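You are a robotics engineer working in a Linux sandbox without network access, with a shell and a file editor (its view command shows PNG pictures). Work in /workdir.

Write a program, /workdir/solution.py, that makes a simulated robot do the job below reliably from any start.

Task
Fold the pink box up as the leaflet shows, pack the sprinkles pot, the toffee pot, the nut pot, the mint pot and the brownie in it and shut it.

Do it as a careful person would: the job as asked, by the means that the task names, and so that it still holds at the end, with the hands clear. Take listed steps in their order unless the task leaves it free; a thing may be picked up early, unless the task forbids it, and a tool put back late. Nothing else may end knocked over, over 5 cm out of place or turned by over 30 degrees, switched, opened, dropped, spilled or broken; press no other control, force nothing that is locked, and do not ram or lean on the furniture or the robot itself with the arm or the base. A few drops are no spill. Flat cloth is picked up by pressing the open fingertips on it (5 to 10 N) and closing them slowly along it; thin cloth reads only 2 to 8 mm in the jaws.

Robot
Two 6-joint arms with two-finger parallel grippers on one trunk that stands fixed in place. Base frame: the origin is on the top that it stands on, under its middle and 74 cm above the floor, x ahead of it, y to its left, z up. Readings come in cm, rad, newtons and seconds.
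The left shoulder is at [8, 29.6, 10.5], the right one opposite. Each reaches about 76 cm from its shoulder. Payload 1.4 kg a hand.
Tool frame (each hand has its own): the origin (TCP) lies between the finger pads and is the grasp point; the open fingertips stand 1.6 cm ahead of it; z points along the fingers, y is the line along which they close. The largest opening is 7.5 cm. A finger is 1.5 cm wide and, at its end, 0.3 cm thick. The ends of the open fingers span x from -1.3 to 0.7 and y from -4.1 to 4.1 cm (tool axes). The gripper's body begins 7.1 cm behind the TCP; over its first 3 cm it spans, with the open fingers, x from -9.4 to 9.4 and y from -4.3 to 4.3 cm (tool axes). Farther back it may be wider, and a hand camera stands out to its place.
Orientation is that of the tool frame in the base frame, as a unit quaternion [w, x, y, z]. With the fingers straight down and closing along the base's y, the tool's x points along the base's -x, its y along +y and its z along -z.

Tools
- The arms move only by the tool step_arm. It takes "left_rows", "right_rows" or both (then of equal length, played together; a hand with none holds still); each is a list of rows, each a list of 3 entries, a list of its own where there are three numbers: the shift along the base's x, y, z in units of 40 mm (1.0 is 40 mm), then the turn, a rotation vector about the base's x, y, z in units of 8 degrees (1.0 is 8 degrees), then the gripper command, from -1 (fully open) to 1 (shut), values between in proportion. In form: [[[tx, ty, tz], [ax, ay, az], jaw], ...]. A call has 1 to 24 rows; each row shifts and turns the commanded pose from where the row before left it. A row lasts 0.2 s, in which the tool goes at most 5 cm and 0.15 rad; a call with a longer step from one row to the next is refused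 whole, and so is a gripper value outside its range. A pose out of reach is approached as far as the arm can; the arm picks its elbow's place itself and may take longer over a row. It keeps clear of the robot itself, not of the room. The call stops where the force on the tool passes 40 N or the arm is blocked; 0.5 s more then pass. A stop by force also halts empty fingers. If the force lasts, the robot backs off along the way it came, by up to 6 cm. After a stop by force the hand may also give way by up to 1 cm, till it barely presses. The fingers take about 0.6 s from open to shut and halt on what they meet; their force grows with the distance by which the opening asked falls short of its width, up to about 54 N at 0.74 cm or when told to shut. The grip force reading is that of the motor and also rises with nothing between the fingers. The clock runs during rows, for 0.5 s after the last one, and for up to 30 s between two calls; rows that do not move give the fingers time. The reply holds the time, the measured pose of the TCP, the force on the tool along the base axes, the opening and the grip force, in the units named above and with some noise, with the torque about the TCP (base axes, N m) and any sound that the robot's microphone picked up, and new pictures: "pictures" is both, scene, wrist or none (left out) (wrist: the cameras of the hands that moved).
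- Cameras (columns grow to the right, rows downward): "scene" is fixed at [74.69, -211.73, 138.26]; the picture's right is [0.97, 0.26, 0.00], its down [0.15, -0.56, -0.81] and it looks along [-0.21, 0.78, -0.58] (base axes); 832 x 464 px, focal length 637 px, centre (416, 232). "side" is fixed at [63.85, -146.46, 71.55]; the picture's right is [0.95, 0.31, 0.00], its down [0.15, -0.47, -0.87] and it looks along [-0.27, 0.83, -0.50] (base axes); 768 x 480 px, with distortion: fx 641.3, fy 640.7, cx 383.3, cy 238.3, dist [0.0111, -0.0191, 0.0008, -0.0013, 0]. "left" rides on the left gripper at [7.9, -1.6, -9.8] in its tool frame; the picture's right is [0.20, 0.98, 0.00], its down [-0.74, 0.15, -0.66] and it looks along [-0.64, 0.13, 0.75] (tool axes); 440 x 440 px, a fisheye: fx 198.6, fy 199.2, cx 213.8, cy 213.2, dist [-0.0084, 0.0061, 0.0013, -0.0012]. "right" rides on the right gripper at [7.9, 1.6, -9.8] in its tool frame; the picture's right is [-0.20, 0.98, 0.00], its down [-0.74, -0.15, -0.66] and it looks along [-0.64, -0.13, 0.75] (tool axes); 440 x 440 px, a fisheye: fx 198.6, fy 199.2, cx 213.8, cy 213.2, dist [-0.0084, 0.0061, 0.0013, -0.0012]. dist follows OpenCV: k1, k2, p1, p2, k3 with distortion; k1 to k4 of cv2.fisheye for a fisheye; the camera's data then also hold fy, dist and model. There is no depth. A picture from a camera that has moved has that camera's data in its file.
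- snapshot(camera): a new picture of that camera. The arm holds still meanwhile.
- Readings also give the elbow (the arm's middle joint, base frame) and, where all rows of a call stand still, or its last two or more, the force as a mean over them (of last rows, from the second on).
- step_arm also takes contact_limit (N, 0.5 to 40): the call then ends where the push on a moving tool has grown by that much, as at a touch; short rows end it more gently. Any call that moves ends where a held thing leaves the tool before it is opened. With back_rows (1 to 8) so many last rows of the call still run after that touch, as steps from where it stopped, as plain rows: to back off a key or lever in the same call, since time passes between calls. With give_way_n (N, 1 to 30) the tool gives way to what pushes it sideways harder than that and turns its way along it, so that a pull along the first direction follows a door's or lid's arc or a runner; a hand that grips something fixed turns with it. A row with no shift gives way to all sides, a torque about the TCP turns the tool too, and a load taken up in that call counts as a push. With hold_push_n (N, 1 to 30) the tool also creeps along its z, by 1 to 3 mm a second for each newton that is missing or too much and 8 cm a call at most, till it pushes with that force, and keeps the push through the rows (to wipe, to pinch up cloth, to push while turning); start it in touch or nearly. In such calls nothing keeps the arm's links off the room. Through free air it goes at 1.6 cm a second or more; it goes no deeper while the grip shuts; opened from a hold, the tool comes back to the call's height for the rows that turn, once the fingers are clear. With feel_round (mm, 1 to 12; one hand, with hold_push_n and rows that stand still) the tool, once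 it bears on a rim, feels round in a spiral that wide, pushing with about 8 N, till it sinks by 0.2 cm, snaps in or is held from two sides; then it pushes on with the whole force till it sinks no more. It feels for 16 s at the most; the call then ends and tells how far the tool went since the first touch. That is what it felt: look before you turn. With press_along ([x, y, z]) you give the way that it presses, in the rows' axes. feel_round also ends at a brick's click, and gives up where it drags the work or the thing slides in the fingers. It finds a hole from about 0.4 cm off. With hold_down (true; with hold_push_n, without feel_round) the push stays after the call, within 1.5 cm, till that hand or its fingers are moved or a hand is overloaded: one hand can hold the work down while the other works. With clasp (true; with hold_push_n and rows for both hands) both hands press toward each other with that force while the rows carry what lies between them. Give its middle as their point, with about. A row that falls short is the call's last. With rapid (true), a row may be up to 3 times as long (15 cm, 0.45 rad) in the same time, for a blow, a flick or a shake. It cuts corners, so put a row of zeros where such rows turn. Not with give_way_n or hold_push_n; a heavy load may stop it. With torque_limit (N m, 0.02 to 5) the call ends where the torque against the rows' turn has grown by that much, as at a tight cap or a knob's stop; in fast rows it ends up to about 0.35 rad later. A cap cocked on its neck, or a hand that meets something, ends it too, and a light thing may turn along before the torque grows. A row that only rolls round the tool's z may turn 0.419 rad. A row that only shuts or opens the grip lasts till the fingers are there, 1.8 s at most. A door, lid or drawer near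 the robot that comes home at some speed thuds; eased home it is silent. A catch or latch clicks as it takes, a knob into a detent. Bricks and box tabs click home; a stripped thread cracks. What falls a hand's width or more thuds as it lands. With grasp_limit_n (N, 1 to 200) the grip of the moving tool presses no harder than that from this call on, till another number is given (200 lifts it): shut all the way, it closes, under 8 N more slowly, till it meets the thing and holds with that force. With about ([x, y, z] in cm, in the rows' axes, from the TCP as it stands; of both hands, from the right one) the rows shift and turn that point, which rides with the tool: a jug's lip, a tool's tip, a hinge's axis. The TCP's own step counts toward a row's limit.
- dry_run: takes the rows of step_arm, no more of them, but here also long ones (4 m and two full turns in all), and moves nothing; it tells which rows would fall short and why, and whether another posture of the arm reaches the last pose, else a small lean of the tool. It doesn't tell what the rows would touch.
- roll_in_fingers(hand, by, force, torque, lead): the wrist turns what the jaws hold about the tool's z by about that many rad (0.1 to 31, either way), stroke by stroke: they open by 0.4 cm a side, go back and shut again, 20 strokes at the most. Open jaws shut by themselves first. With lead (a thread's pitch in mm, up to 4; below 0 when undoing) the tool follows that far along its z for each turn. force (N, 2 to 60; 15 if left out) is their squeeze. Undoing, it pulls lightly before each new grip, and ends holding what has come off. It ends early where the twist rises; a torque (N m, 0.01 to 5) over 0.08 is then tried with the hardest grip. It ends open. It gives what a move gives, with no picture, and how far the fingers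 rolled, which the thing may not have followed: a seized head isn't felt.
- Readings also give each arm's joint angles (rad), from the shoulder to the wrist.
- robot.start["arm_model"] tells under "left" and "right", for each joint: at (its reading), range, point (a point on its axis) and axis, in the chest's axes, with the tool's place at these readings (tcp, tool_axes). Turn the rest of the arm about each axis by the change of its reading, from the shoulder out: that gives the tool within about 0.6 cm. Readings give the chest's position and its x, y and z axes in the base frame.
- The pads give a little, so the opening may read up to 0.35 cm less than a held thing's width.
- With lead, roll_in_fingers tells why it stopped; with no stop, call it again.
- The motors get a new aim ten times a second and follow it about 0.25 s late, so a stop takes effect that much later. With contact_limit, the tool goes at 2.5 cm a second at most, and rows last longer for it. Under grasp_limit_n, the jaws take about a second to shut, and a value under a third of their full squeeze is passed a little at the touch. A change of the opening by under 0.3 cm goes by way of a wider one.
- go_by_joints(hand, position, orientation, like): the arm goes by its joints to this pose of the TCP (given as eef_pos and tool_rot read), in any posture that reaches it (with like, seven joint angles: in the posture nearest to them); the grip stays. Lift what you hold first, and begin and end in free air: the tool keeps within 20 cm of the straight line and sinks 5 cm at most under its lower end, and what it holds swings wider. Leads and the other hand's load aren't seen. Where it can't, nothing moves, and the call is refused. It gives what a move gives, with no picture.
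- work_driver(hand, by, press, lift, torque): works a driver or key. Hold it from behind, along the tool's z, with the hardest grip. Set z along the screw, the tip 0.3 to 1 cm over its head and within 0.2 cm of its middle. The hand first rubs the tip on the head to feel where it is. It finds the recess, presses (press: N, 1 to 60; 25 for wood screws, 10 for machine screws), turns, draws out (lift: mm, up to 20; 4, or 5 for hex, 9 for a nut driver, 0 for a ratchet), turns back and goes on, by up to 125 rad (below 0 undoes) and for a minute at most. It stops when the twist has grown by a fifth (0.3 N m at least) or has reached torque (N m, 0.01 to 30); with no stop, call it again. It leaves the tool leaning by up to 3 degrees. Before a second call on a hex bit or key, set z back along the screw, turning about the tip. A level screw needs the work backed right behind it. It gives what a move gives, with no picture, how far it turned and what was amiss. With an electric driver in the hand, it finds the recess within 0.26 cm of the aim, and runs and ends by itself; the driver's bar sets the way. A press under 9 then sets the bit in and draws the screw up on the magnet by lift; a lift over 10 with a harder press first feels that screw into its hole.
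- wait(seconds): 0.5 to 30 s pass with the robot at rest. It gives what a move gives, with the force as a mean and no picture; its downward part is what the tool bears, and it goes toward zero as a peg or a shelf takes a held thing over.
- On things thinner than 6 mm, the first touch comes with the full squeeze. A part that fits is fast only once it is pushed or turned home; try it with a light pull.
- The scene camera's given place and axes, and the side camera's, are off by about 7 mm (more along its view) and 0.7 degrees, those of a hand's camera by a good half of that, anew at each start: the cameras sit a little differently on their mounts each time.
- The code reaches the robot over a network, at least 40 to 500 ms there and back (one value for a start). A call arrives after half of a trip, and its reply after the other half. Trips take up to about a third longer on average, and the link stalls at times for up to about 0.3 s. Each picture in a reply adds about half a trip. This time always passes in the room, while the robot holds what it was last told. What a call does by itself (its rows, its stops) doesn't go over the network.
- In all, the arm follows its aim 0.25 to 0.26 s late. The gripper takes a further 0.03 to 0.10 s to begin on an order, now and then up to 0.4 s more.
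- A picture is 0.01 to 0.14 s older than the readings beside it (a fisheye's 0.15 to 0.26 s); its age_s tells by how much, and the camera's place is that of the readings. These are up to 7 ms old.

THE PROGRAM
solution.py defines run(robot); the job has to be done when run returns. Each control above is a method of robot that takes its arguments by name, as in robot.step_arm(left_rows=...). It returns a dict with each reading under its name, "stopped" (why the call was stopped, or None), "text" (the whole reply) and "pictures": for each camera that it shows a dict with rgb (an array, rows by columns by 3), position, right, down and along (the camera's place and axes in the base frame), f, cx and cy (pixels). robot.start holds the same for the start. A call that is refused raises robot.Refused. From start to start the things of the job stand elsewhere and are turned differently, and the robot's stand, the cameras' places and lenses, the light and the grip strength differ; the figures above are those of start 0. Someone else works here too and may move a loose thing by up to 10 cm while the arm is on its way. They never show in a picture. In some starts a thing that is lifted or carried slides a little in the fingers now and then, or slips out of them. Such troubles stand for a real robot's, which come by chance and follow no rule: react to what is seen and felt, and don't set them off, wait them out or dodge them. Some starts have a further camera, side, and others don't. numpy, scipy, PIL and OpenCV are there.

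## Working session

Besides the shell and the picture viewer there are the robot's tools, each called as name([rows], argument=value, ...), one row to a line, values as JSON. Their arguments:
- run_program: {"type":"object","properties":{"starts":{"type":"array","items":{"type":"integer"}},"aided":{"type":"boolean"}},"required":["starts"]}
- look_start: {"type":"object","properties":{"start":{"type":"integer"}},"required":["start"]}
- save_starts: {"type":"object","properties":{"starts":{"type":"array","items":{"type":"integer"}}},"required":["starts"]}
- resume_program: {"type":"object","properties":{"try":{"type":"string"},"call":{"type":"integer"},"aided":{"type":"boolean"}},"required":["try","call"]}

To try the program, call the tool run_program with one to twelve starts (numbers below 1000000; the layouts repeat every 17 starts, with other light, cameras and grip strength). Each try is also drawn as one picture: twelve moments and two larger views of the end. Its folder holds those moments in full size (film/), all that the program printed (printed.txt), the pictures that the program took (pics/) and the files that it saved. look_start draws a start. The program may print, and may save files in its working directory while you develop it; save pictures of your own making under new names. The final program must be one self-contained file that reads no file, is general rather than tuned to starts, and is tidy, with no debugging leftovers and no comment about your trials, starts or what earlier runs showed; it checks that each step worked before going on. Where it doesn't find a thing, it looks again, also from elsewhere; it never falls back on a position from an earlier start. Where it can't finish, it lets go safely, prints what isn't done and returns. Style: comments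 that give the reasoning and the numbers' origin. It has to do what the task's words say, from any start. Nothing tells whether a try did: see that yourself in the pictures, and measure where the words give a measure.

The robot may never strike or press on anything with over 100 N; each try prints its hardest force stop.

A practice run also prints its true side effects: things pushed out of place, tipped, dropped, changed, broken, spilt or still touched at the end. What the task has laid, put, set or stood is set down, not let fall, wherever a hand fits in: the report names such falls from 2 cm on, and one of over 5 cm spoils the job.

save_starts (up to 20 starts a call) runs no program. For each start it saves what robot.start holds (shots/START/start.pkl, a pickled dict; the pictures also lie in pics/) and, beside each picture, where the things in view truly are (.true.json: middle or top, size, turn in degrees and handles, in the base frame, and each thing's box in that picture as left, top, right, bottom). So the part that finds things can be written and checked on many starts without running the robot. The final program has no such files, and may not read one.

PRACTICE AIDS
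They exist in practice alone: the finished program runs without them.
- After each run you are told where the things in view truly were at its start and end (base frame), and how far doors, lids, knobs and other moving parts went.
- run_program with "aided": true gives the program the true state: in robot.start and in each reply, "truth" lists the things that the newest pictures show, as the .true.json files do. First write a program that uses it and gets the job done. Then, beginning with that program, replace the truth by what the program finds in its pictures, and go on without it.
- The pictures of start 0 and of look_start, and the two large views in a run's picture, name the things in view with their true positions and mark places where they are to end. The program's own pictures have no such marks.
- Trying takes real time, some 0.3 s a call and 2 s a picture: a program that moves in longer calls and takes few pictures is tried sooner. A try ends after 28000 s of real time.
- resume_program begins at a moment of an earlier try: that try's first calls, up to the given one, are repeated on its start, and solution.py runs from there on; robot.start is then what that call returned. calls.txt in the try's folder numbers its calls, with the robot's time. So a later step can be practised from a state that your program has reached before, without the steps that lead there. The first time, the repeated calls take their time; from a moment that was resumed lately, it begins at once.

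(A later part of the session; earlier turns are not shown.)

```bash
cd /workdir && cat src/00_head.py src/20_hand.py
```

```text
import math

import cv2
import numpy as np
from scipy.spatial.transform import Rotation

X, Y, Z = np.eye(3)


class GiveUp(Exception):
    """A step cannot be done; the text says which."""


def unit(v):
    v = np.asarray(v, float)
    return v / np.linalg.norm(v)


def exp(v):
    """Rotation matrix of a rotation vector in radians."""
    return cv2.Rodrigues(np.asarray(v, float))[0]


def log(R):
    return Rotation.from_matrix(R).as_rotvec()


def rot(axis, degrees):
    return exp(unit(axis) * math.radians(degrees))


def frame(z, x):
    """Tool axes with the fingers along z and the camera as near to x as can be."""
    z = unit(z)
    x = unit(x - z * (x @ z))
    return np.stack([x, np.cross(z, x), z], 1)


def heading(degrees):
    return np.array([math.cos(math.radians(degrees)), math.sin(math.radians(degrees)), 0.0])


def bearing(v):
    return math.degrees(math.atan2(v[1], v[0]))


def wrap(degrees, period=360):
    return (degrees + period / 2) % period - period / 2


# ---------------------------------------------------------------- the arm's geometry
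# Lengths and ranges are those of robot.start["arm_model"] for the right arm.
# The left arm is its mirror image and is worked in a mirrored world.
SHOULDER = np.array([6.0, -30.0, 10.5])
UPPER_ARM, FOREARM, FOREARM_BEND, WRIST_LINK = 26.4, 25.224, 0.2402, 7.4
WRIST_TO_TCP = np.array([4.4, 0.0, 16.62])
JOINT_LOW = np.array([-2.583, -1.536, FOREARM_BEND, -1.536, 0.035, -2.059])
JOINT_HIGH = np.array([3.019, 2.059, 3.054, 1.536, 3.107, 2.059])


def joints(p, R):
    """Joint angles for a tool pose, with each joint's axis and a point on it."""
    wrist = p - R @ WRIST_TO_TCP
    w = wrist - SHOULDER
    q1 = math.atan2(w[1], w[0])
    out, side = np.array([math.cos(q1), math.sin(q1), 0]), np.array([-math.sin(q1), math.cos(q1), 0])
    z = R[:, 2]
    pitch = math.atan2(z @ out, z[2]) % (2 * math.pi)
    link = math.sin(pitch) * out + math.cos(pitch) * Z
    u, v = (w - WRIST_LINK * link) @ out - 2, (w - WRIST_LINK * link)[2]
    cos_elbow = (u * u + v * v - UPPER_ARM ** 2 - FOREARM ** 2) / (2 * UPPER_ARM * FOREARM)
    elbow = math.acos(min(1, max(-1, cos_elbow)))
    q2 = math.atan2(u, v) - math.atan2(FOREARM * math.sin(elbow), UPPER_ARM + FOREARM * math.cos(elbow))
    q3 = elbow + FOREARM_BEND
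    x0 = math.cos(pitch) * out - math.sin(pitch) * Z
    y0 = np.cross(z, x0)
    q = np.array([q1, q2, q3, pitch - q2 - q3, math.acos(min(1, max(-1, z @ side))),
                  math.atan2(R[:, 0] @ y0, R[:, 0] @ x0)])
    p2 = SHOULDER + 2 * out
    p3 = p2 + UPPER_ARM * (math.sin(q2) * out + math.cos(q2) * Z)
    return q, np.array([Z, side, side, side, x0, z]), np.array([SHOULDER, p2, p3, wrist - WRIST_LINK * link, wrist, wrist])


def forward(q):
    """The tool pose for these joint angles."""
    out, side = heading(math.degrees(q[0])), heading(math.degrees(q[0]) + 90)
    def along(angle): return math.sin(angle) * out + math.cos(angle) * Z
    pitch = q[1] + q[2] + q[3]
    wrist = SHOULDER + 2 * out + UPPER_ARM * along(q[1]) + FOREARM * along(q[1] + q[2] - FOREARM_BEND) + WRIST_LINK * along(pitch)
    z = math.sin(q[4]) * along(pitch) + math.cos(q[4]) * side
    R = exp(q[5] * z) @ frame(z, along(pitch + math.pi / 2))
    return wrist + R @ WRIST_TO_TCP, R


def outward(p):
    """The level direction from the shoulder to this point."""
    return unit((p - SHOULDER) * [1, 1, 0])


def margin(p, R):
    """How far (rad) the nearest joint is from its stop."""
    q = joints(p, R)[0]
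    return min((q - JOINT_LOW).min(), (JOINT_HIGH - q).min())



# N cm per rad, measured by pressing a fingertip on the table.
STIFFNESS = np.array([200.0, 300, 350, 18, 17, 8]) * 100


def loaded(p, R, force, point):
    """The pose to ask for, so that the soft joints stand at (p, R) while the tool presses with this force at this point."""
    _, axes, at = joints(p, R)
    give = np.cross(axes, point - at) @ force / STIFFNESS
    for j in range(5, -1, -1):
        H = exp(give[j] * axes[j])
        p, R = at[j] + H @ (p - at[j]), H @ R
    return p, R

# ---------------------------------------------------------------- one hand
TIP = 1.6
MIRROR = np.diag([1.0, -1.0, 1.0])
# State of the calibration: 6 joint offsets, 3 sags, camera mount (3 turns, 3 shifts), box x, y, yaw.
JOINTS, SAG, TURN, SHIFT, BOX = slice(0, 6), slice(6, 9), slice(9, 12), slice(12, 15), slice(15, 18)


# The hand's outermost points in tool axes: open fingertips, body, camera.
HULL = np.array([(x, y, z) for y in (-4.3, 4.3) for x, z in ((0, 1.7), (-9.4, -7.1), (2, -7.1))] + [(10, y, -9) for y in (-1, 4)])


def lowest(p, R):
    return p[2] + (HULL @ R[2]).min()


def hover(p, R, over):
    """This pose raised till the hand is so high over the table; tilted outward where the wrist's stop calls for it."""
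    for tilt in range(0, 50, 4):
        Q = rot(np.cross(outward(p), Z), tilt) @ R
        q = p + Z * max(0, over - lowest(p, Q))
        if margin(q, Q) > 0.05: return q, Q
    return p + Z * max(0, over - lowest(p, R)), R


class Hand:
    """Moves one arm in true coordinates, and learns from the box how these differ from the readings."""
    def __init__(s, robot, name):
        s.robot, s.name = robot, name
        s.M = MIRROR if name == 'left' else np.eye(3)
        s.x = np.zeros(18); s.x[SAG] = np.radians([0.14, 0.27, 0.55])
        s.P = np.diag(np.r_[np.radians([1.0, 2, 2, 2.5, 2.5, 3]), np.radians([0.06, 0.12, 0.3]), np.radians([0.5] * 3), [0.4] * 3, 2, 2, 0.1] ** 2)
        s.angles = {}
        s.read(robot.start); s.sync(); s.gap = s.opening; s.limit = None

    def read(s, reply):
        s.reply = reply; w, *v = reply[s.name + '_tool_rot']
        s.read_p = s.M @ np.array(reply[s.name + '_eef_pos'], float)
        s.read_R = s.M @ Rotation.from_quat([*v, w]).as_matrix() @ s.M
        s.force = s.M @ np.array(reply[s.name + '_wrist_force'], float)
        s.opening = reply[s.name + '_opening']

    def picture(s, pic):
        if s.name == 'right': return pic
        pic = dict(pic, rgb=np.ascontiguousarray(pic['rgb'][:, ::-1]), cx=pic['rgb'].shape[1] - 1 - pic['cx'])
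        for key, sign in (('position', 1), ('right', -1), ('down', 1), ('along', 1)): pic[key] = sign * MIRROR @ pic[key]
        if pic.get('model') == 'radial': pic['dist'] = np.array(pic['dist']) * [1, 1, 1, -1, 1]
        return pic

    @staticmethod
    def levers(p, R):
        _, axes, at = joints(p, R)
        masses = ((1.2, (at[1] + at[2]) / 2, 1), (1.0, (at[2] + at[3]) / 2, 2), (0.6, at[4], 3), (0.9, p - 12 * R[:, 2], 3))
        out = np.cross(axes[1], Z)
        return axes, at, np.array([sum(0.0981 * m * ((c - at[j]) @ out) for m, c, last in masses if j <= last) for j in (1, 2, 3)])

    def bent(s, p, R, sign):
        """Reading -> truth (sign 1), truth -> reading (sign -1)."""
        axes, at, torque = s.levers(p, R); d = s.x[JOINTS].copy(); d[1:4] += s.x[SAG] * torque
        for j in range(5, -1, -1):
            H = exp(sign * d[j] * axes[j]); p, R = at[j] + H @ (p - at[j]), H @ R
        return p, R

    def pose(s): return s.bent(s.read_p, s.read_R, 1)

    def sync(s):
        s.cmd = s.read_p, s.read_R; s.bias = np.zeros(6)

    def aim(s): return s.bent(*s.cmd, 1)

    def move(s, way, speed=3.0, turn=7.0, rest=0, picture=False, trimmed=False, **options):
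        """Through the poses (place, axes, gap; None: as before) at cm and degrees a row. Returns why it stopped."""
        p0, R0 = s.aim(); g0 = s.gap; steps = []
        if way and not trimmed: s.bias = np.zeros(6)
        for p, R, g in way:
            p, R, g = (p0 if p is None else p + s.bias[:3]), (R0 if R is None else exp(s.bias[3:]) @ R), (g0 if g is None else g)
            r = log(R @ R0.T); n = max(1, math.ceil(max(np.linalg.norm(p - p0) / speed, math.degrees(np.linalg.norm(r)) / turn) - 1e-6))
            steps += [(*s.bent(p0 + (p - p0) * t, exp(r * t) @ R0, -1), g0 + (g - g0) * t) for t in np.arange(1, n + 1) / n]
            p0, R0, g0 = p, R, g
        steps += [steps[-1] if steps else (*s.cmd, s.gap)] * rest
        CHECK(s, steps)
        while steps:
            part, steps, rows = steps[:24], steps[24:], []
            for p, R, g in part:
                turned = log(s.M @ R @ s.cmd[1].T @ s.M)
                rows.append([(s.M @ (p - s.cmd[0]) / 4).tolist(), (np.degrees(turned) / 8).tolist(), float(np.clip(1 - g / 3.75, -1, 1))])
                s.cmd, s.gap = (p, R), g
            s.read(s.robot.step_arm(**{s.name + '_rows': rows}, pictures='wrist' if picture and not steps else 'none', **options))
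            why = s.reply['stopped'] or ('out of reach' if 'out of reach' in s.reply['text'] else None)
            if why:
                s.sync(); break
        if way: SHOW(s)
        return why

    def go(s, p=None, R=None, gap=None, **options): return s.move([(p, R, gap)], **options)

    def trim(s, p, R, **options):
        """In free air: take out what the joints' friction left of the way."""
        q, Q = s.pose(); a, A = s.aim(); s.bias = np.r_[a - q, log(A @ Q.T)]
        return s.go(p, R, rest=1, trimmed=True, **options)

    def settle(s, p, R, gap=None, within=0.13, **options):
        why = s.go(p, R, gap, **options)
        for _ in range(3):
            if why or np.linalg.norm(s.pose()[0] - p) < within: break
            why = s.trim(p, R)
        return why

    def travel(s, p, R, gap=None, over=9.0, **options):
        """Up, across by the joints (which keeps them off their stops), and down to this pose."""
        a, b = hover(*s.pose(), over), hover(p, R, over)
        qa, qb = joints(*a)[0], joints(*b)[0]
        n = max(1, math.ceil(np.abs(qb - qa).max() / 0.12))
        across = [hover(*forward(qa + (qb - qa) * t), over) for t in np.arange(1, n + 1) / n]
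        return s.move([(*a, None)] + [(*q, gap) for q in across] + [(p, R, gap)], **{'speed': 4.0, 'turn': 8.0, **options})

    # ---- the box frame
    def box(s): return np.array([*s.x[BOX][:2], 0.0]), rot(Z, math.degrees(s.x[BOX][2]))

    def at(s, *q):
        c, B = s.box(); return c + B @ np.array(q, float).ravel()

    def dir(s, *v): return s.box()[1] @ np.array(v, float).ravel()

    def on(s, panel, p, R, box=None, **angles):
        """Where a pose given on the flat blank gets to with this panel, for the box's present or given place."""
        Rs, ts = placements({**s.angles, **angles}); k = NAMES.index(panel); c, B = box or s.box()
        return c + B @ (Rs[k] @ np.array(p, float) + ts[k]), B @ Rs[k] @ R

    def put(s, box):
        s.x[BOX] = *box[0][:2], math.radians(bearing(box[1][:, 0]))

    def loosen(s, cm, degrees):
        s.P[BOX, BOX] += np.diag([cm, cm, math.radians(degrees)]) ** 2

    # ---- seeing
    def view(s, fresh=True):
        if fresh: s.move([], rest=1, picture=True)
        pic = s.picture(s.reply['pictures'][s.name]); told = Camera(pic)
        v = View(pic); v.opening = s.opening; v.read_pose = s.read_p, s.read_R
        v.mount = s.read_R.T @ (told.p - s.read_p), s.read_R.T @ told.R
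        s.place(v)
        v.block(hand_outline(s.opening, v, v.tool_R, v.tool_p))
        return v

    def place(s, v):
        v.tool_p, v.tool_R = s.bent(*v.read_pose, 1)
        v.p, v.R = v.tool_p + v.tool_R @ (v.mount[0] + s.x[SHIFT]), v.tool_R @ exp(s.x[TURN]) @ v.mount[1]

    def learn_mount(s, views):
        """The fingertips' place in the picture tells how the camera sits on its mount."""
        for side in (-1, 1):
            for _ in range(2):
                found = []
                for v in views:
                    tip = APEX * [1, side, 1] + [0, side * v.opening / 2, 0]
                    def pixel(x): return v.lens((tip - v.mount[0] - x[SHIFT]) @ exp(x[TURN]) @ v.mount[1])
                    a = find_apex(v, pixel(s.x))
                    if a is not None: found.append(a - pixel(s.x))
            if not found: continue
            H = np.stack([(pixel(s.x + 1e-4 * e) - pixel(s.x)) / 1e-4 for e in np.eye(18)], 1)
            K = s.P @ H.T @ np.linalg.inv(H @ s.P @ H.T + 0.7 ** 2 * np.eye(2))
            s.x = s.x + K @ np.median(found, 0); s.P = s.P - K @ H @ s.P

    def fit(s, v, free=None, learn=True, slack=(0.06, 0.2), reaches=None, quiet=False):
        """Lay the box on this picture; with learn, the box stands on the table and the hand is free."""
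        s.place(v); c, B = s.box(); axes, at, torque = s.levers(v.tool_p, v.tool_R)
        H = np.zeros((6, 18)); H[:, JOINTS] = np.vstack([axes.T, np.cross(axes, v.p - at).T])
        H[:, SAG] = H[:, 1:4] * torque; H[:3, TURN] = H[3:, SHIFT] = v.tool_R
        H[3:5, 15:17] = -np.eye(2); H[:, 17] = -np.r_[Z, np.cross(Z, v.p - c)]
        H = np.vstack([B.T @ H[:3], B.T @ H[3:]])
        # What the model leaves out acts mostly as play in the wrist.
        play = H[:, 3:6] * math.radians(slack[1])
        C = H @ s.P @ H.T + play @ play.T + np.diag([math.radians(0.1) ** 2] * 3 + [slack[0] ** 2] * 3)
        f = fit_card(v, B.T @ v.R, B.T @ (v.p - c), C, s.angles, free or {}, reaches or (30, 22, 14, 8, 5, 3, 2.5))
        if f is None: return None
        f['tool_R'] = f['R'] @ v.R.T @ v.tool_R; f['tool_p'] = f['p'] + f['R'] @ v.R.T @ (v.tool_p - v.p)
        f['share'] = f['hit'].mean()
        if learn:
            K = s.P @ H.T @ np.linalg.inv(C)
            s.x = s.x + K @ f['x'][:6]; s.P = s.P - K @ (C - f['cov'][:6, :6]) @ K.T; s.P = (s.P + s.P.T) / 2
            s.angles = f['angles']
        if not quiet: FIT(s, v, f, free)
        return f
```

```bash
cd /workdir && cat src/30_fold.py dev/e7.py dev/hooks.py dev/common.py
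```

```text
# ---------------------------------------------------------------- looking at the box
def place(s, n, yaw):
    """A place for the box: s along the table's edge, n away from it, from the robot's middle."""
    return np.array([s + n, n - s, 0]) / math.sqrt(2), rot(Z, yaw)


def between(a, b, n=6):
    turn = wrap(bearing(b[1][:, 0]) - bearing(a[1][:, 0]))
    return [(a[0] + (b[0] - a[0]) * t, rot(Z, turn * t) @ a[1]) for t in np.arange(1, n + 1) / n]


def upright(p, tilt=0.0, roll=0.0):
    """Fingers down and tilted outward, camera toward the shoulder."""
    return rot(np.cross(outward(p), Z), tilt) @ frame(-Z, -outward(p)) @ rot(Z, roll)


def score(f):
    return -1e9 if f is None else f['hit'].sum() - 0.5 * (~f['hit']).sum()


def look(h, x, y, z=10.0, moved=(1.0, 2.0), over=8.0, **unsure):
    """Look at the box from over this point. unsure: crease -> angles that it may have."""
    p = h.at(x, y, z); h.travel(*hover(p, upright(p, 12), 0), 7.5, over=over, grasp_limit_n=200)
    v = h.view(); h.loosen(*moved)
    for name, guesses in unsure.items(): h.angles[name] = guesses[0]
    for name, guesses in unsure.items():
        tries = []
        for a in guesses:
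            h.angles[name] = a; f = h.fit(v, {n: 8 for n in unsure}, learn=False, quiet=True)
            if f: tries.append((score(f), f['angles'][name]))
        h.angles[name] = max(tries)[1]
    return h.fit(v, {n: 8 for n in unsure})


def best(plans):
    """Of several lists of poses, the index of the one that keeps farthest from the joints' stops."""
    return int(np.argmax([min(0.3, min(margin(*q[:2]) for q in plan)) - 0.002 * i for i, plan in enumerate(plans)]))


# ---------------------------------------------------------------- side walls
REACH = 1.7
WALLS = place(48, -8, 66)


def pinch_ear(h, side):
    """One finger holds the side wall down, the other takes the ear's end and tilts it up."""
    name = 'earF' + 'LR'[side > 0]; angle = h.angles.get(name, 0.0); top = 44 - angle
    o, u = h.at(side * 10.8, -8.8, 0), h.dir(-Y); axis = np.cross(u, Z)
    def pose(cam, pitch, at, z, lean, gap, press=0.0):
        R = rot(axis, lean) @ rot(-u * np.sign(cam @ axis), pitch) @ frame(-Z, cam)
        tip = o + at * u + Z * (z + 0.45 * abs(R[2, 0]) + max(0, 0.3 * math.sin(math.radians(lean))))
        return loaded(tip + gap / 2 * rot(axis, lean) @ u - REACH * R[:, 2], R, -press * Z, tip)
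    ways = [(h.dir(c * X), pitch) for pitch in (0, 8, -8, 16, -16) for c in (-side, side)]
    way = ways[best([[pose(*w, -1, 4, -3, 7.4), pose(*w, -1, 0, top, 6)] for w in ways])]
    p, R = pose(*way, -1, 1.3 + 5 * math.sin(math.radians(angle)), -3, 7.45)
    h.travel(p + 1.5 * Z, R, 7.45, over=7); h.settle(p, R)
    h.go(*pose(*way, -1, 0, -3, 7.45), speed=0.5, trimmed=True)
    h.go(*pose(*way, -1.2, 0, -3, 1 + 5.92 * math.cos(math.radians(angle))), 0, rest=2, grasp_limit_n=11, trimmed=True)
    gap = min(h.opening, 7)
    h.move([(*pose(*way, -1 + 0.6 * t, 0.35, top * t, gap - 0.8 * t, 12), 0) for t in (0.2, 0.4, 0.6, 0.8, 1)], turn=8, trimmed=True)
    p, R = h.pose(); h.go(p - 0.5 * R[:, 2] + 0.3 * Z, R, 7.5, grasp_limit_n=200)
    h.go(p - 3 * R[:, 2] + 3 * Z)
    look(h, side * 6, -9, 9, over=6, **{name: (20, 5, 35)})
    return h.angles[name]


def lift_side(h, side, to=None):
    """Clamp the raised ear across its two edges: it is a lever for the side wall, and a handle for the blank."""
    wall, ear = 'side' + 'LR'[side > 0], 'earF' + 'LR'[side > 0]; to = to or h.box()
    p = (side * 11.33, -8.8 - 3.5 * math.cos(math.radians(h.angles[ear])), 2.2)
    grips = [rot(-X, pitch) @ frame(-Z, Y) for pitch in (8, 14, 2, 20)]
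    R = grips[best([[h.on(wall, p, R), h.on(wall, p, R, to, **{wall: 62})] for R in grips])]
    q, Q = h.on(wall, p, R)
    h.travel(q + 3 * Z, Q, 6.5, over=7); h.settle(q + 0.4 * Z, Q, within=0.2)
    h.go(q, Q, trimmed=True); h.go(None, None, 0, rest=2, grasp_limit_n=40, trimmed=True)
    if np.linalg.norm(to[0] - h.box()[0]) > 0.1:
        h.move([(*h.on(wall, p, R, b), 0) for b in between(h.box(), to)], speed=1.5, turn=4, trimmed=True); h.put(to)
    h.move([(*h.on(wall, p, R, **{wall: a}), 0) for a in (10, 20, 30, 40, 50, 62, 50, 40, 30)], turn=6, trimmed=True)
    h.go(None, None, 6.5, grasp_limit_n=200, trimmed=True)
    q, Q = h.pose(); h.go(q - 5 * Q[:, 2])
    look(h, side * 5, -4, 9, **{wall: (30, 15, 0), ear: (h.angles[ear],)})


def fold_side(h, side):
    """Clamp the half-raised side wall and bend it far past upright, since it springs back by about 55 degrees."""
    wall, ear = 'side' + 'LR'[side > 0], 'earF' + 'LR'[side > 0]
    p = (side * 12.75, -2.5, CARD / 2); sweep = list(range(45, 146, 10))
    grips = [frame(rot(Z, side * pitch) @ (-side * X), Y) for pitch in (15, 22, 30, 38)]
    R = grips[best([[h.on(wall, p, R, **{wall: a}) for a in sweep] for R in grips])]
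    # The lower finger goes in just under the wall's edge.
    q, Q = h.on(wall, p, R, **{wall: 45}); normal = h.dir(-side, 0, 1) / math.sqrt(2); gap = 4.0
    edge = h.on(wall, (side * 13.8, p[1], 0), R)[0]
    start = q + normal * ((edge - q) @ normal - 0.5 + gap / 2)
    h.travel(start - 4 * Q[:, 2], Q, gap, over=7); h.settle(start - 3 * Q[:, 2], Q, within=0.2)
    h.go(start, Q, speed=1.5, trimmed=True); PEEK(h)
    h.move([(start + (q - start) / 2, Q, 2.0), (q, Q, 0)], speed=0.5, rest=2, grasp_limit_n=40, trimmed=True); PEEK(h)
    h.move([(*h.on(wall, p, R, **{wall: a}), 0) for a in sweep], turn=6, trimmed=True); PEEK(h)
    h.move([(*h.on(wall, p, R, **{wall: a}), 0) for a in (130, 115, 100, 85)], turn=7, trimmed=True)
    h.go(None, None, 3, grasp_limit_n=200, trimmed=True)
    q, Q = h.pose(); h.go(q - 5 * Q[:, 2])
    look(h, 0, -2, 11, over=9, **{wall: (83, 65, 45, 25), ear: (8, 20)})
def run(robot):
    h=LOAD(robot,'016_start3/state_cal.pkl')
    for side in (-1,1):
        for k in range(4):
            if pinch_ear(h,side)>15: break
        lift_side(h,side,WALLS if side<0 else None)
    SAVE(h,'a')
    for side in (-1,1): fold_side(h,side)
    SAVE(h,'b')

# ======== development hooks
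import pickle, sys, os, time
np.set_printoptions(precision=2,suppress=True,linewidth=200)
class Counted:
    def __init__(s,robot,n=0): s.robot=robot; s.n=n; s.start=robot.start; s.Refused=robot.Refused; s.truth={}; s.note(robot.start)
    def note(s,r):
        s.fresh=[t['name'] for t in r.get('truth') or []]
        for t in r.get('truth') or []: s.truth[t['name']]=t
    def __getattr__(s,k):
        f=getattr(s.robot,k)
        def g(**kw):
            s.n+=1; r=f(**kw); s.note(r); return r
        return g
def where():
    f=sys._getframe(2)
    while f.f_code.co_name in ('move','go','trim','fit','look','travel','settle'): f=f.f_back
    return f'{f.f_code.co_name}:{f.f_lineno}'
def CHECK(h,steps):
    m=[margin(p,R) for p,R,g in steps]
    if m and min(m)<0.02: i=int(np.argmin(m)); print('   !! margin',round(min(m),2),'row',i,'of',len(m),where(),joints(*steps[i][:2])[0])
LOG=[]
def SHOW(h):
    LOG.append((h.cmd,h.read_p,h.read_R,h.force,h.M[1,1]*h.M@np.array(h.reply[h.name+'_torque']),h.reply['stopped']))
    if type(h.robot.robot).__name__!='Mock': pickle.dump(LOG,open('moves.pkl','wb'))
    r=h.reply; p,R=h.pose(); a,A=h.aim(); c,B=h.box()
    extra=[l[:150] for l in r['text'].split('\n') if l and not l.startswith(('left_','right_','chest','clock','stop','picture')) and 'allow a turn' not in l]
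    print(f"#{h.robot.n} {where():18s} t={r['clock']:.0f} box{B.T@(p-c)} err{B.T@(p-a)} r{np.degrees(B.T@log(R@A.T)).round(1)} F{(B.T@h.force).round(0)} o={h.opening}/{h.gap:.2f} g={r[h.name+'_grip_force']} {(r['stopped'] or '')[:110]}",extra or '')
SHORT={'left side':'sideL','right side':'sideR','left front ear':'earFL','right front ear':'earFR','left back ear':'earBL','right back ear':'earBR','front wall':'front','wall top':'top','inner wall':'inner','back wall':'back','lid':'lid','lid flap':'flap','left lid wing':'wingL','right lid wing':'wingR'}
def TRUTH(h):
    if not hasattr(h.robot,'fresh'): return ''
    out=[]
    for n in h.robot.fresh:
        t=h.robot.truth[n]
        if 'moves' in t and abs(t['now'])>0.4: out.append(f"{SHORT.get(n[9:],n)}={t['now']:.1f}")
        elif n=='pink box': out.append(f"BOX {t['centre']} {t['yaw']} tilt {t['tilt']}")
    return ', '.join(out)
def draw_fit(view,f,k=2):
    im=cv2.resize(view.rgb[...,::-1],None,fx=k,fy=k,interpolation=cv2.INTER_CUBIC).copy()
    if f:
        e=edge_points(view,f['R'],f['p'],f['angles']); hit=set(f['e']['k'][f['hit']])
        for uv,i in zip(e['uv'],e['k']):
            cv2.circle(im,tuple(np.round((uv+.5)*k*16-8).astype(int)),14,(0,255,0) if i in hit else (0,0,255),-1,cv2.LINE_AA,4)
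    return im
def FIT(h,v,f,free):
    sd=np.degrees(np.sqrt(np.diag(f['cov'])))[6:]
    print(f"#{h.robot.n}    fit {f['hit'].sum()}/{len(f['hit'])} d{np.degrees(f['x'][:3]).round(1)}{f['x'][3:6]} tcp{f['tool_p']} box{h.x[BOX][:2]} {math.degrees(h.x[17]):.1f}",' '.join(f"{n}={f['angles'][n]:.1f}~{s:.1f}" for n,s in zip(free or {},sd)),'| T:',TRUTH(h))
    if type(h.robot.robot).__name__!='Mock': cv2.imwrite(f'fit{h.robot.n:03d}.jpg',draw_fit(v,f,1.5))
def SAVE(h,tag,**more):
    d={k:v for k,v in h.__dict__.items() if k not in('robot','reply')}
    if type(h.robot.robot).__name__!='Mock': pickle.dump((h.robot.n,d,more),open(f'state_{tag}.pkl','wb'))
    print(f'=== saved {tag} at call {h.robot.n}')
def LOAD(robot,path):
    n,d,more=pickle.loads(bytes.fromhex(STATES[path])); h=Hand(Counted(robot,n),d['name']); h.__dict__.update(d); return h
def BEGIN(robot):
    robot=Counted(robot); t=robot.truth['pink box']; h=Hand(robot,'right' if t['centre'][1]<0 else 'left')
    m=h.M[1,1]; h.x[BOX]=t['centre'][0],m*t['centre'][1],math.radians(t['yaw'] if m>0 else 180-t['yaw']); return h
def PEEK(h,cam='side'):
    r=h.robot.snapshot(camera=cam); print(f'#{h.robot.n}    peek',TRUTH(h))
def down(h,pitch=0,lean=0,roll=0):
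    """fingers down, camera toward the lid; pitch: tips away from the lid; lean: tips toward box +x"""
    return rot(h.dir(0,-1,0),lean)@rot(h.dir(-1,0,0),pitch)@frame(-Z,h.dir(Y))@rot(Z,roll)
def calibrate(h):
    views=[]
    for x,y,z,pi,le,ro in [(0,0,12,5,0,0),(0,-12,8,20,0,0),(6,0,6,10,25,0),(0,-8,7,5,0,70),(-8,-2,5,25,-25,0),(0,-8,6,10,0,-60),(0,4,5,-10,0,0),(0,-4,18,30,0,0)]:
        h.go(h.at(x,y,z),down(h,pi,le,ro),rest=0)
        v=h.view(); views.append(v)
        if len(views)==1: h.learn_mount(views)
        h.fit(v)
    h.learn_mount(views)
```

```bash
cd /workdir && cat src/10_vision.py; cat b.sh p.sh dev/mock.py
```

```text
# ---------------------------------------------------------------- cameras
class Camera:
    """A picture with its lens; R (columns: right, down, along) and p place it."""
    def __init__(s, pic):
        s.rgb = pic['rgb']; s.pic = pic
        s.p = np.array(pic['position'], float)
        u, _, vt = np.linalg.svd(np.stack([pic['right'], pic['down'], pic['along']], 1).astype(float))
        s.R = u @ vt
        s.f = np.array([pic['f'], pic.get('fy', pic['f'])]); s.c = np.array([pic['cx'], pic['cy']])
        s.model = pic.get('model'); s.k = pic.get('dist')
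    def lens(s, Q):
        x, y, z = Q[..., 0], Q[..., 1], Q[..., 2]
        if s.model == 'fisheye':
            r = np.hypot(x, y) + 1e-9; t = np.arctan2(r, z); k = s.k; t2 = np.minimum(t * t, 2.0)
            g = t * (1 + t2 * (k[0] + t2 * (k[1] + t2 * (k[2] + t2 * k[3])))) / r
            a, b = x * g, y * g
        else:
            z = np.maximum(z, 1e-3); a, b = x / z, y / z
            if s.model == 'radial':
                k1, k2, p1, p2, k3 = s.k; r2 = np.minimum(a * a + b * b, 1.5); g = 1 + r2 * (k1 + r2 * (k2 + r2 * k3))
                a, b = a * g + 2 * p1 * a * b + p2 * (r2 + 2 * a * a), b * g + p1 * (r2 + 2 * b * b) + 2 * p2 * a * b
        return np.stack([a, b], -1) * s.f + s.c
    def project(s, P): return s.lens((np.asarray(P, float) - s.p) @ s.R)
    def local_rays(s, uv):
        want = (np.asarray(uv, float) - s.c) / s.f; ab = want.copy()
        for _ in range(6):
            if s.model == 'fisheye':
                t = np.linalg.norm(ab, axis=-1, keepdims=True) + 1e-9
                Q = np.concatenate([ab / t * np.sin(t), np.cos(t)], -1)
            else:
                Q = np.concatenate([ab, np.ones_like(ab[..., :1])], -1)
            ab += want - (s.lens(Q) - s.c) / s.f
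        return Q / np.linalg.norm(Q, axis=-1, keepdims=True)
    def rays(s, uv): return s.local_rays(uv) @ s.R.T
    def on_plane(s, uv, z):
        d = s.rays(uv); return s.p + d * ((z - s.p[2]) / d[..., 2:3])
def sample(img, uv):
    uv = np.asarray(uv, np.float32); sh = uv.shape[:-1]; uv = uv.reshape(-1, 2)
    n = len(uv); pad = -n % 256
    m = np.vstack([uv, np.zeros((pad, 2), np.float32)]).reshape(-1, 256, 2)
    out = cv2.remap(img, m[..., 0], m[..., 1], cv2.INTER_LINEAR, borderMode=cv2.BORDER_REPLICATE)
    return out.reshape(n + pad, -1)[:n].reshape(sh + img.shape[2:])
# ---------------------------------------------------------------- the blank
# Box frame: origin on the table under the middle of the base, +y toward the lid, z up.
CARD = 0.3
def make_panels():
    """name -> (parent, point on the crease, direction from the crease to the free edge, outline)."""
    def both(half): return half + [(-x, y) for x, y in half[::-1]]
    P = {'base': (None, None, None, both([(8.65, -9.15), (8.65, 9.15)])),
         'front': ('base', (0, -9.15), (0, -1), both([(8.65, -14.27), (8.65, -9.15)])),
         'top': ('front', (0, -14.27), (0, -1), both([(8.3, -14.94), (8.35, -14.27)])),
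         'inner': ('top', (0, -14.94), (0, -1), both([(3.05, -19.8), (3.1, -20.1), (6.3, -20.1), (6.35, -19.8), (8.05, -19.8), (8.3, -14.94)])),
         'back': ('base', (0, 9.15), (0, 1), both([(8.65, 9.15), (8.65, 14.28)])),
         'lid': ('back', (0, 14.28), (0, 1), both([(8.25, 14.28), (8.25, 31.6)])),
         'flap': ('lid', (0, 31.6), (0, 1), both([(7.75, 31.6), (7.0, 35.8)]))}
    for s, n in ((-1, 'L'), (1, 'R')):
        def m(points): return [(s * x, y) for x, y in points]
        P['side' + n] = ('base', (s * 8.65, 0), (s, 0), m([(8.65, -8.8), (13.8, -8.8), (13.8, 8.8), (8.65, 8.8)]))
        for e, w in ((-1, 'earF'), (1, 'earB')):
            P[w + n] = ('side' + n, (0, e * 8.8), (0, e), m([(9.05, e * 8.8), (13.6, e * 8.8), (13.6, e * 12.75), (12.65, e * 14.72), (9.05, e * 14.72)]))
        P['wing' + n] = ('lid', (s * 8.25, 0), (s, 0), m([(8.25, 14.85), (9.0, 15.0), (10.0, 15.65), (10.8, 16.5), (11.8, 18.0), (12.6, 19.6), (12.6, 29.3), (8.25, 31.0)]))
    return P
PANELS = make_panels()
NAMES = list(PANELS)
SLOTS = [[(s * 2.92, -8.73), (s * 6.53, -8.73), (s * 6.53, -8.28), (s * 2.92, -8.28)] for s in (-1, 1)]
GRID, CORNER = 20, np.array([-15.0, -21.0])
def make_map():
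    ids = np.full((58 * GRID, 30 * GRID), -1, np.int16)
    for i, poly in [(i, PANELS[n][3]) for i, n in enumerate(NAMES)] + [(-1, q) for q in SLOTS]:
        cv2.fillPoly(ids, [np.round((np.array(poly) - CORNER) * GRID).astype(np.int32)], i)
    return ids
ID_MAP = make_map()
def panel_at(xy):
    ij = np.round(np.clip((np.asarray(xy) - CORNER) * GRID, 0, np.array(ID_MAP.shape[::-1]) - 1)).astype(int)
    return ID_MAP[ij[..., 1], ij[..., 0]]
def make_edges(step=0.45):
    """Points along every outline: panel, place, outward normal, kind (0 cut, 1 crease, 2 slit)."""
    out = []
    for i, poly, hole in [(i, PANELS[n][3], False) for i, n in enumerate(NAMES)] + [(0, q, True) for q in SLOTS]:
        poly = np.array(poly, float); nxt = np.roll(poly, -1, 0)
        turn = np.sign(np.sum(poly[:, 0] * nxt[:, 1] - poly[:, 1] * nxt[:, 0])) * (-1 if hole else 1)
        for a, b in zip(poly, nxt):
            L = np.linalg.norm(b - a)
            if L < 0.4: continue
            n = turn * np.array([b[1] - a[1], a[0] - b[0]]) / L; k = max(1, int(L / step))
            for t in (np.arange(k) + 0.5) / k:
                q = a + (b - a) * t; j = panel_at(q + 0.1 * n)
                if j >= 0:
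                    if PANELS[NAMES[j]][0] == NAMES[i] and 'top' not in (NAMES[i], NAMES[j]): out.append([i, *q, *n, 1])
                else: out.append([i, *q, *n, 0])
    out = np.array(out)
    return out[:, 0].astype(int), out[:, 1:3], out[:, 3:5], out[:, 5].astype(int)
E_PANEL, E_XY, E_NORMAL, E_KIND = make_edges()
def axis_of(name):
    _, at, out, _ = PANELS[name]
    return np.array([*at, CARD / 2]), np.array([out[1], -out[0], 0.0])
def placements(angles):
    """Rotation and shift of each panel (flat place -> box frame) for these crease angles in degrees."""
    Rs, ts = [np.eye(3)], [np.zeros(3)]
    for name in NAMES[1:]:
        k = NAMES.index(PANELS[name][0]); at, ax = axis_of(name); H = rot(ax, angles.get(name, 0.0))
        Rs.append(Rs[k] @ H); ts.append(Rs[k] @ (at - H @ at) + ts[k])
    return np.array(Rs), np.array(ts)
def first_hit(Rs, ts, eye, d):
    """Distance along the rays d to the nearest card face, and its panel (-1: none)."""
    o = np.einsum('kji,kj->ki', Rs, eye - ts); dl = np.einsum('kji,nj->kni', Rs, d)
    dz = np.where(np.abs(dl[..., 2]) < 1e-6, 1e-6, dl[..., 2]); best = np.full(dz.shape, np.inf)
    for face in (0.0, CARD / 2, CARD):
        t = (face - o[:, 2:3]) / dz
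        hit = (t > 0) & (panel_at(o[:, None, :2] + t[..., None] * dl[..., :2]) == np.arange(len(Rs))[:, None])
        best = np.where(hit, np.minimum(best, t), best)
    t = best.min(0)
    return t, np.where(np.isfinite(t), best.argmin(0), -1)
def descendants(name):
    out = [name]
    for n in NAMES:
        if PANELS[n][0] in out: out.append(n)
    return [NAMES.index(n) for n in out]
class View(Camera):
    def __init__(s, pic):
        super().__init__(pic)
        im = s.rgb.astype(np.float32); h, w = im.shape[:2]
        s.light = cv2.GaussianBlur(im.mean(2), (0, 0), 0.7)
        s.pink = cv2.GaussianBlur(im[..., 0] + im[..., 2] - 2 * im[..., 1], (0, 0), 0.8)
        s.open = np.zeros((h, w), np.uint8)
        if s.model == 'fisheye': cv2.circle(s.open, tuple(np.round(s.c).astype(int)), 214, 1, -1)
        else: s.open[:] = 1
        s.open[:2] = s.open[-2:] = 0; s.open[:, :2] = s.open[:, -2:] = 0
        s.open = s.open.astype(np.float32)
    def block(s, polygons):
        for poly in polygons: cv2.fillPoly(s.open, [np.round(poly).astype(np.int32)], 0)
def edge_points(view, R, p, angles):
    """The model's edges as the camera (R, p in the box frame) would see them."""
    Rs, ts = placements(angles); Rk, tk = Rs[E_PANEL], ts[E_PANEL]
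    eye = np.einsum('nji,nj->ni', Rk, p - tk); above = eye[:, 2] > CARD / 2
    # Where the cut face itself shows, the outline is that of the far side of the card.
    facing = (np.sum((eye[:, :2] - E_XY) * E_NORMAL, 1) > 0) & (E_KIND == 0)
    flat = np.column_stack([E_XY, np.where(above ^ facing, CARD, 0.0)])
    P = np.einsum('nij,nj->ni', Rk, flat) + tk
    along = np.einsum('nij,nj->ni', Rk[:, :, :2], E_NORMAL[:, ::-1] * [-1, 1])
    mid = np.einsum('nij,nj->ni', Rk, np.column_stack([E_XY - 0.3 * E_NORMAL, np.full(len(P), CARD / 2)])) + tk
    uv = view.lens((P - p) @ R); tang = view.lens((P + 0.1 * along - p) @ R) - uv
    size = np.linalg.norm(tang, axis=1) + 1e-9
    n = tang[:, ::-1] * [-1, 1] / size[:, None]
    n *= np.where(np.sum(n * (view.lens((mid - p) @ R) - uv), 1) > 0, -1, 1)[:, None]
    dist = np.linalg.norm(P - p, axis=1)
    seen = (sample(view.open, uv) > 0.99) & (((P - p) @ R)[:, 2] > 0.2 * dist) & (size > 0.12)
    k = np.flatnonzero(seen)
    near, who = first_hit(Rs, ts, p, view.local_rays(uv[k] - 1.0 * n[k]) @ R.T)
    far, behind = first_hit(Rs, ts, p, view.local_rays(uv[k] + 1.5 * n[k]) @ R.T)
    ok = (who == E_PANEL[k]) & ((E_KIND[k] == 1) | (far > dist[k] + 0.2))
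    k, behind = k[ok], behind[ok]
    return dict(k=k, P=P[k], uv=uv[k], n=n[k], behind=behind, Rs=Rs, ts=ts, dist=dist[k])
def search(view, e, reach, fine):
    """Offset along each normal to the best edge in the picture, and its weight."""
    step = 0.5 if reach < 6 else 1.0; s = np.arange(-reach - 3, reach + 3 + 1e-6, step); m = int(round(3 / step))
    uv = e['uv'][:, None] + s[None, :, None] * e['n'][:, None]
    pink, light, free = sample(view.pink, uv), sample(view.light, uv), sample(view.open, uv)
    def at(a, d): d = int(round(d / step)); return a[:, m + d:a.shape[1] - m + d]
    free = np.minimum(at(free, -2), at(free, 2)) > 0.99
    inside = at(light, -2) + 8
    kind = E_KIND[e['k']]; cut = (kind == 0) & (e['behind'] < 0)
    score = np.zeros_like(inside)
    score[cut] = ((at(pink, -1) - at(pink, 1)) / np.maximum(at(pink, -3), 15) * (at(pink, -2) / inside > 0.18) * (at(pink, 3) < 0.7 * at(pink, -3)))[cut] / 0.5
    if fine:
        both = (at(pink, -2) / inside > 0.18) & (at(pink, 2) / (at(light, 2) + 8) > 0.18)
        crease = kind == 1; over = (kind == 0) & ~cut
        score[crease] = ((at(light, -3) + at(light, 3) - 2 * at(light, 0)) / inside * both)[crease] / 0.12
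        score[over] = (np.abs(at(light, -1) - at(light, 1)) / inside * both)[over] / 0.08
    score *= free; off = s[m:len(s) - m]
    i = np.argmax(np.minimum(score, 1.5) * (1 - 0.3 * (off / reach) ** 2) + 0.01 * score, 1); row = np.arange(len(i))
    i = np.clip(i, 1, len(off) - 2)
    for _ in range(3): i = np.clip(i + (score[row, i + 1] > score[row, i]) - (score[row, i - 1] > score[row, i]), 1, len(off) - 2)
    a, b, c = score[row, i - 1], score[row, i], score[row, i + 1]
    good = (b > 0.4) & (b >= a) & (b >= c)
    return off[i] + step * 0.5 * (a - c) / np.minimum(a - 2 * b + c, -1e-6) * good, np.where(good, np.minimum(b, 1), 0) * np.where(cut, 1, 0.6)
def fit_card(view, R, p, cov, angles, free, reaches):
    """Camera pose in the box frame and the free crease angles (name -> spread) that lay the model on the picture."""
    angles = dict(angles); names = list(free); x = np.zeros(6 + len(names))
    prior = np.diag([0.0] * 6 + [math.radians(free[n]) ** -2 for n in names]); prior[:6, :6] = np.linalg.inv(cov)
    for reach in reaches:
        e = edge_points(view, R, p, angles)
        if len(e['k']) < 8: return None
        d, w = search(view, e, reach, reach < 6)
        Q = (e['P'] - p) @ R
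        G = np.stack([np.sum((view.lens(Q + 0.01 * a) - e['uv']) * e['n'], 1) / 0.01 for a in np.eye(3)], 1) @ R.T
        cols = [np.cross(G, e['P'] - p), -G]
        for n in names:
            k = NAMES.index(n); at, ax = axis_of(n)
            move = np.cross(e['Rs'][k] @ ax, e['P'] - e['Rs'][k] @ at - e['ts'][k])
            cols.append((np.sum(G * move, 1) * np.isin(E_PANEL[e['k']], descendants(n)))[:, None])
        J = np.hstack(cols); dx = np.zeros(len(x)); noise = max(reach / 8, 0.5)
        for wide in (6, 3, 2, 1.5, 1.2, 1.2):
            W = w / (1 + ((d - J @ dx) / (noise * wide)) ** 2) ** 2 / (2 * noise) ** 2
            A = J.T @ (J * W[:, None]) + prior
            dx = np.linalg.solve(A, J.T @ (W * d) - prior @ x)
        x += dx; R = exp(dx[:3]) @ R; p = p + dx[3:6]
        for n, a in zip(names, dx[6:]): angles[n] = angles.get(n, 0.0) + math.degrees(a)
    res = d - J @ dx; hit = (w > 0) & (np.abs(res) < 1.2)
    return dict(R=R, p=p, angles=angles, e=e, res=res, hit=hit, w=w, cov=np.linalg.inv(A), J=J, x=x)
def hand_outline(opening, view, tool_R, tool_p, grow=0.45):
    """Picture polygons that the hand itself covers."""
    out = []
    def px(P): return view.project(np.array(P, float) @ tool_R.T + tool_p)
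    for s in (-1, 1):
        h = opening / 2; pts = []
        for z, x0, x1, t in ((1.6 + grow, -1.3, 0.7, 0.3), (-1, -2.8, 1.0, 1.2), (-4, -5, 1.4, 2.2), (-7, -6, 1.8, 3.2)):
            pts += [(x, s * y, z) for x in (x0 - grow, x1 + grow) for y in (h - grow, h + t + grow)]
        out.append(cv2.convexHull(px(pts).astype(np.float32))[:, 0])
    out.append(np.array([(110, 285), (335, 275), (335, 350), (300, 440), (170, 440), (110, 345)]) - [214, 213] + view.c)
    return out
APEX = np.array([0.6, 0.15, 1.6])
def find_apex(view, guess):
    """The topmost point of the dark finger near this pixel, or None if the ground behind it is dark too."""
    k = 4; us, vs = np.meshgrid(np.arange(-22, 22, 1 / k), np.arange(-18, 26, 1 / k))
    patch = sample(view.light, np.stack([us, vs], -1) + guess)
    dark = np.percentile(patch[-10 * k:], 12); bright = np.percentile(patch[:8 * k], 40)
    if bright < 1.7 * dark + 10: return None
    n, label, stats, _ = cv2.connectedComponentsWithStats((patch < 0.6 * dark + 0.4 * bright).astype(np.uint8))
    if n < 2: return None
    rows, cols = np.nonzero(label == 1 + np.argmax(stats[1:, 4]))
    top = rows < rows.min() + 2 * k
    if rows.min() == 0 or np.ptp(cols[top]) > 7 * k or np.ptp(cols[rows < rows.min() + 8 * k]) > 13 * k: return None
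    return guess + [us[0, 0] + cols[top].mean() / k, vs[0, 0] + rows.min() / k]
cat src/[0-8]*.py dev/hooks.py dev/common.py $1 > solution.py
python3 - $1 <<'P'
import re,sys
open('solution.py','a').write('\nSTATES='+repr({p:open('runs/'+p,'rb').read().hex() for p in re.findall(r"LOAD\(robot,'([^']+)'",open(sys.argv[1]).read())})+'\n')
P
d=$(ls -td runs/* | head -1); echo $d; date +%T; cut -c1-${1:-220} $d/printed.txt
import sys,copy; sys.path.insert(0,'dev'); sys.path.insert(0,'.')
import numpy as np, cam
from scipy.spatial.transform import Rotation as Rot
import io,contextlib,solution
class Mock:
    mock=1
    class Refused(Exception): pass
    def __init__(s,n,box=None):
        s.start=cam.start(n); s.start['truth']=list(cam.truth(n).values()); s.r=dict(s.start); s.r['text']=''; s.r['stopped']=None
        if box:
            for t in s.start['truth']:
                if t['name']=='pink box': t['centre']=[box[0],box[1],0.2]; t['yaw']=box[2]
    def step_arm(s,**kw):
        s.r=dict(s.r)
        for h in ('left','right'):
            for t,a,j in kw.get(h+'_rows') or []:
                assert np.linalg.norm(t)*4<=5 and np.linalg.norm(a)*8<=8.59,(t,a)
                s.r[h+'_eef_pos']=list(np.array(s.r[h+'_eef_pos'])+4*np.array(t))
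                q=s.r[h+'_tool_rot']; q=(Rot.from_rotvec(np.radians(a)*8)*Rot.from_quat([q[1],q[2],q[3],q[0]])).as_quat()
                s.r[h+'_tool_rot']=[q[3],q[0],q[1],q[2]]; s.r[h+'_opening']=round((1-j)*3.75,2); s.r[h+'_grip_force']=10
        return s.r
    def snapshot(s,**kw): return s.r
    def wait(s,**kw): return s.r
def fit(s,v,free=None,**kw):
    p,R=s.pose(); c,B=s.box(); s.first=getattr(s,'first',{})
    if kw.get('quiet'): [s.first.setdefault(n,s.angles[n]) for n in free]
    A={**s.angles,**s.first}
    if not kw.get('quiet'): s.first={}
    return dict(angles=A,tool_p=B.T@(p-c),tool_R=B.T@R,share=1,hit=np.ones(300,bool))
solution.Hand.fit=fit; solution.Hand.learn_mount=lambda s,v:None
L0=solution.LOAD
def LOAD(robot,path):
    h=L0(robot,path); r=robot.r; r[h.name+'_eef_pos']=list(h.M@h.cmd[0]); q=Rot.from_matrix(h.M@h.cmd[1]@h.M).as_quat(); r[h.name+'_tool_rot']=[q[3],*q[:3]]; return h
solution.LOAD=LOAD
f=io.StringIO()
try:
    with contextlib.redirect_stdout(f): solution.run(Mock(int(sys.argv[1]),list(map(float,sys.argv[2:])) or None))
finally:
    for l in f.getvalue().split('\n'):
        if '!!' in l: print(l)
print('mock done')
```

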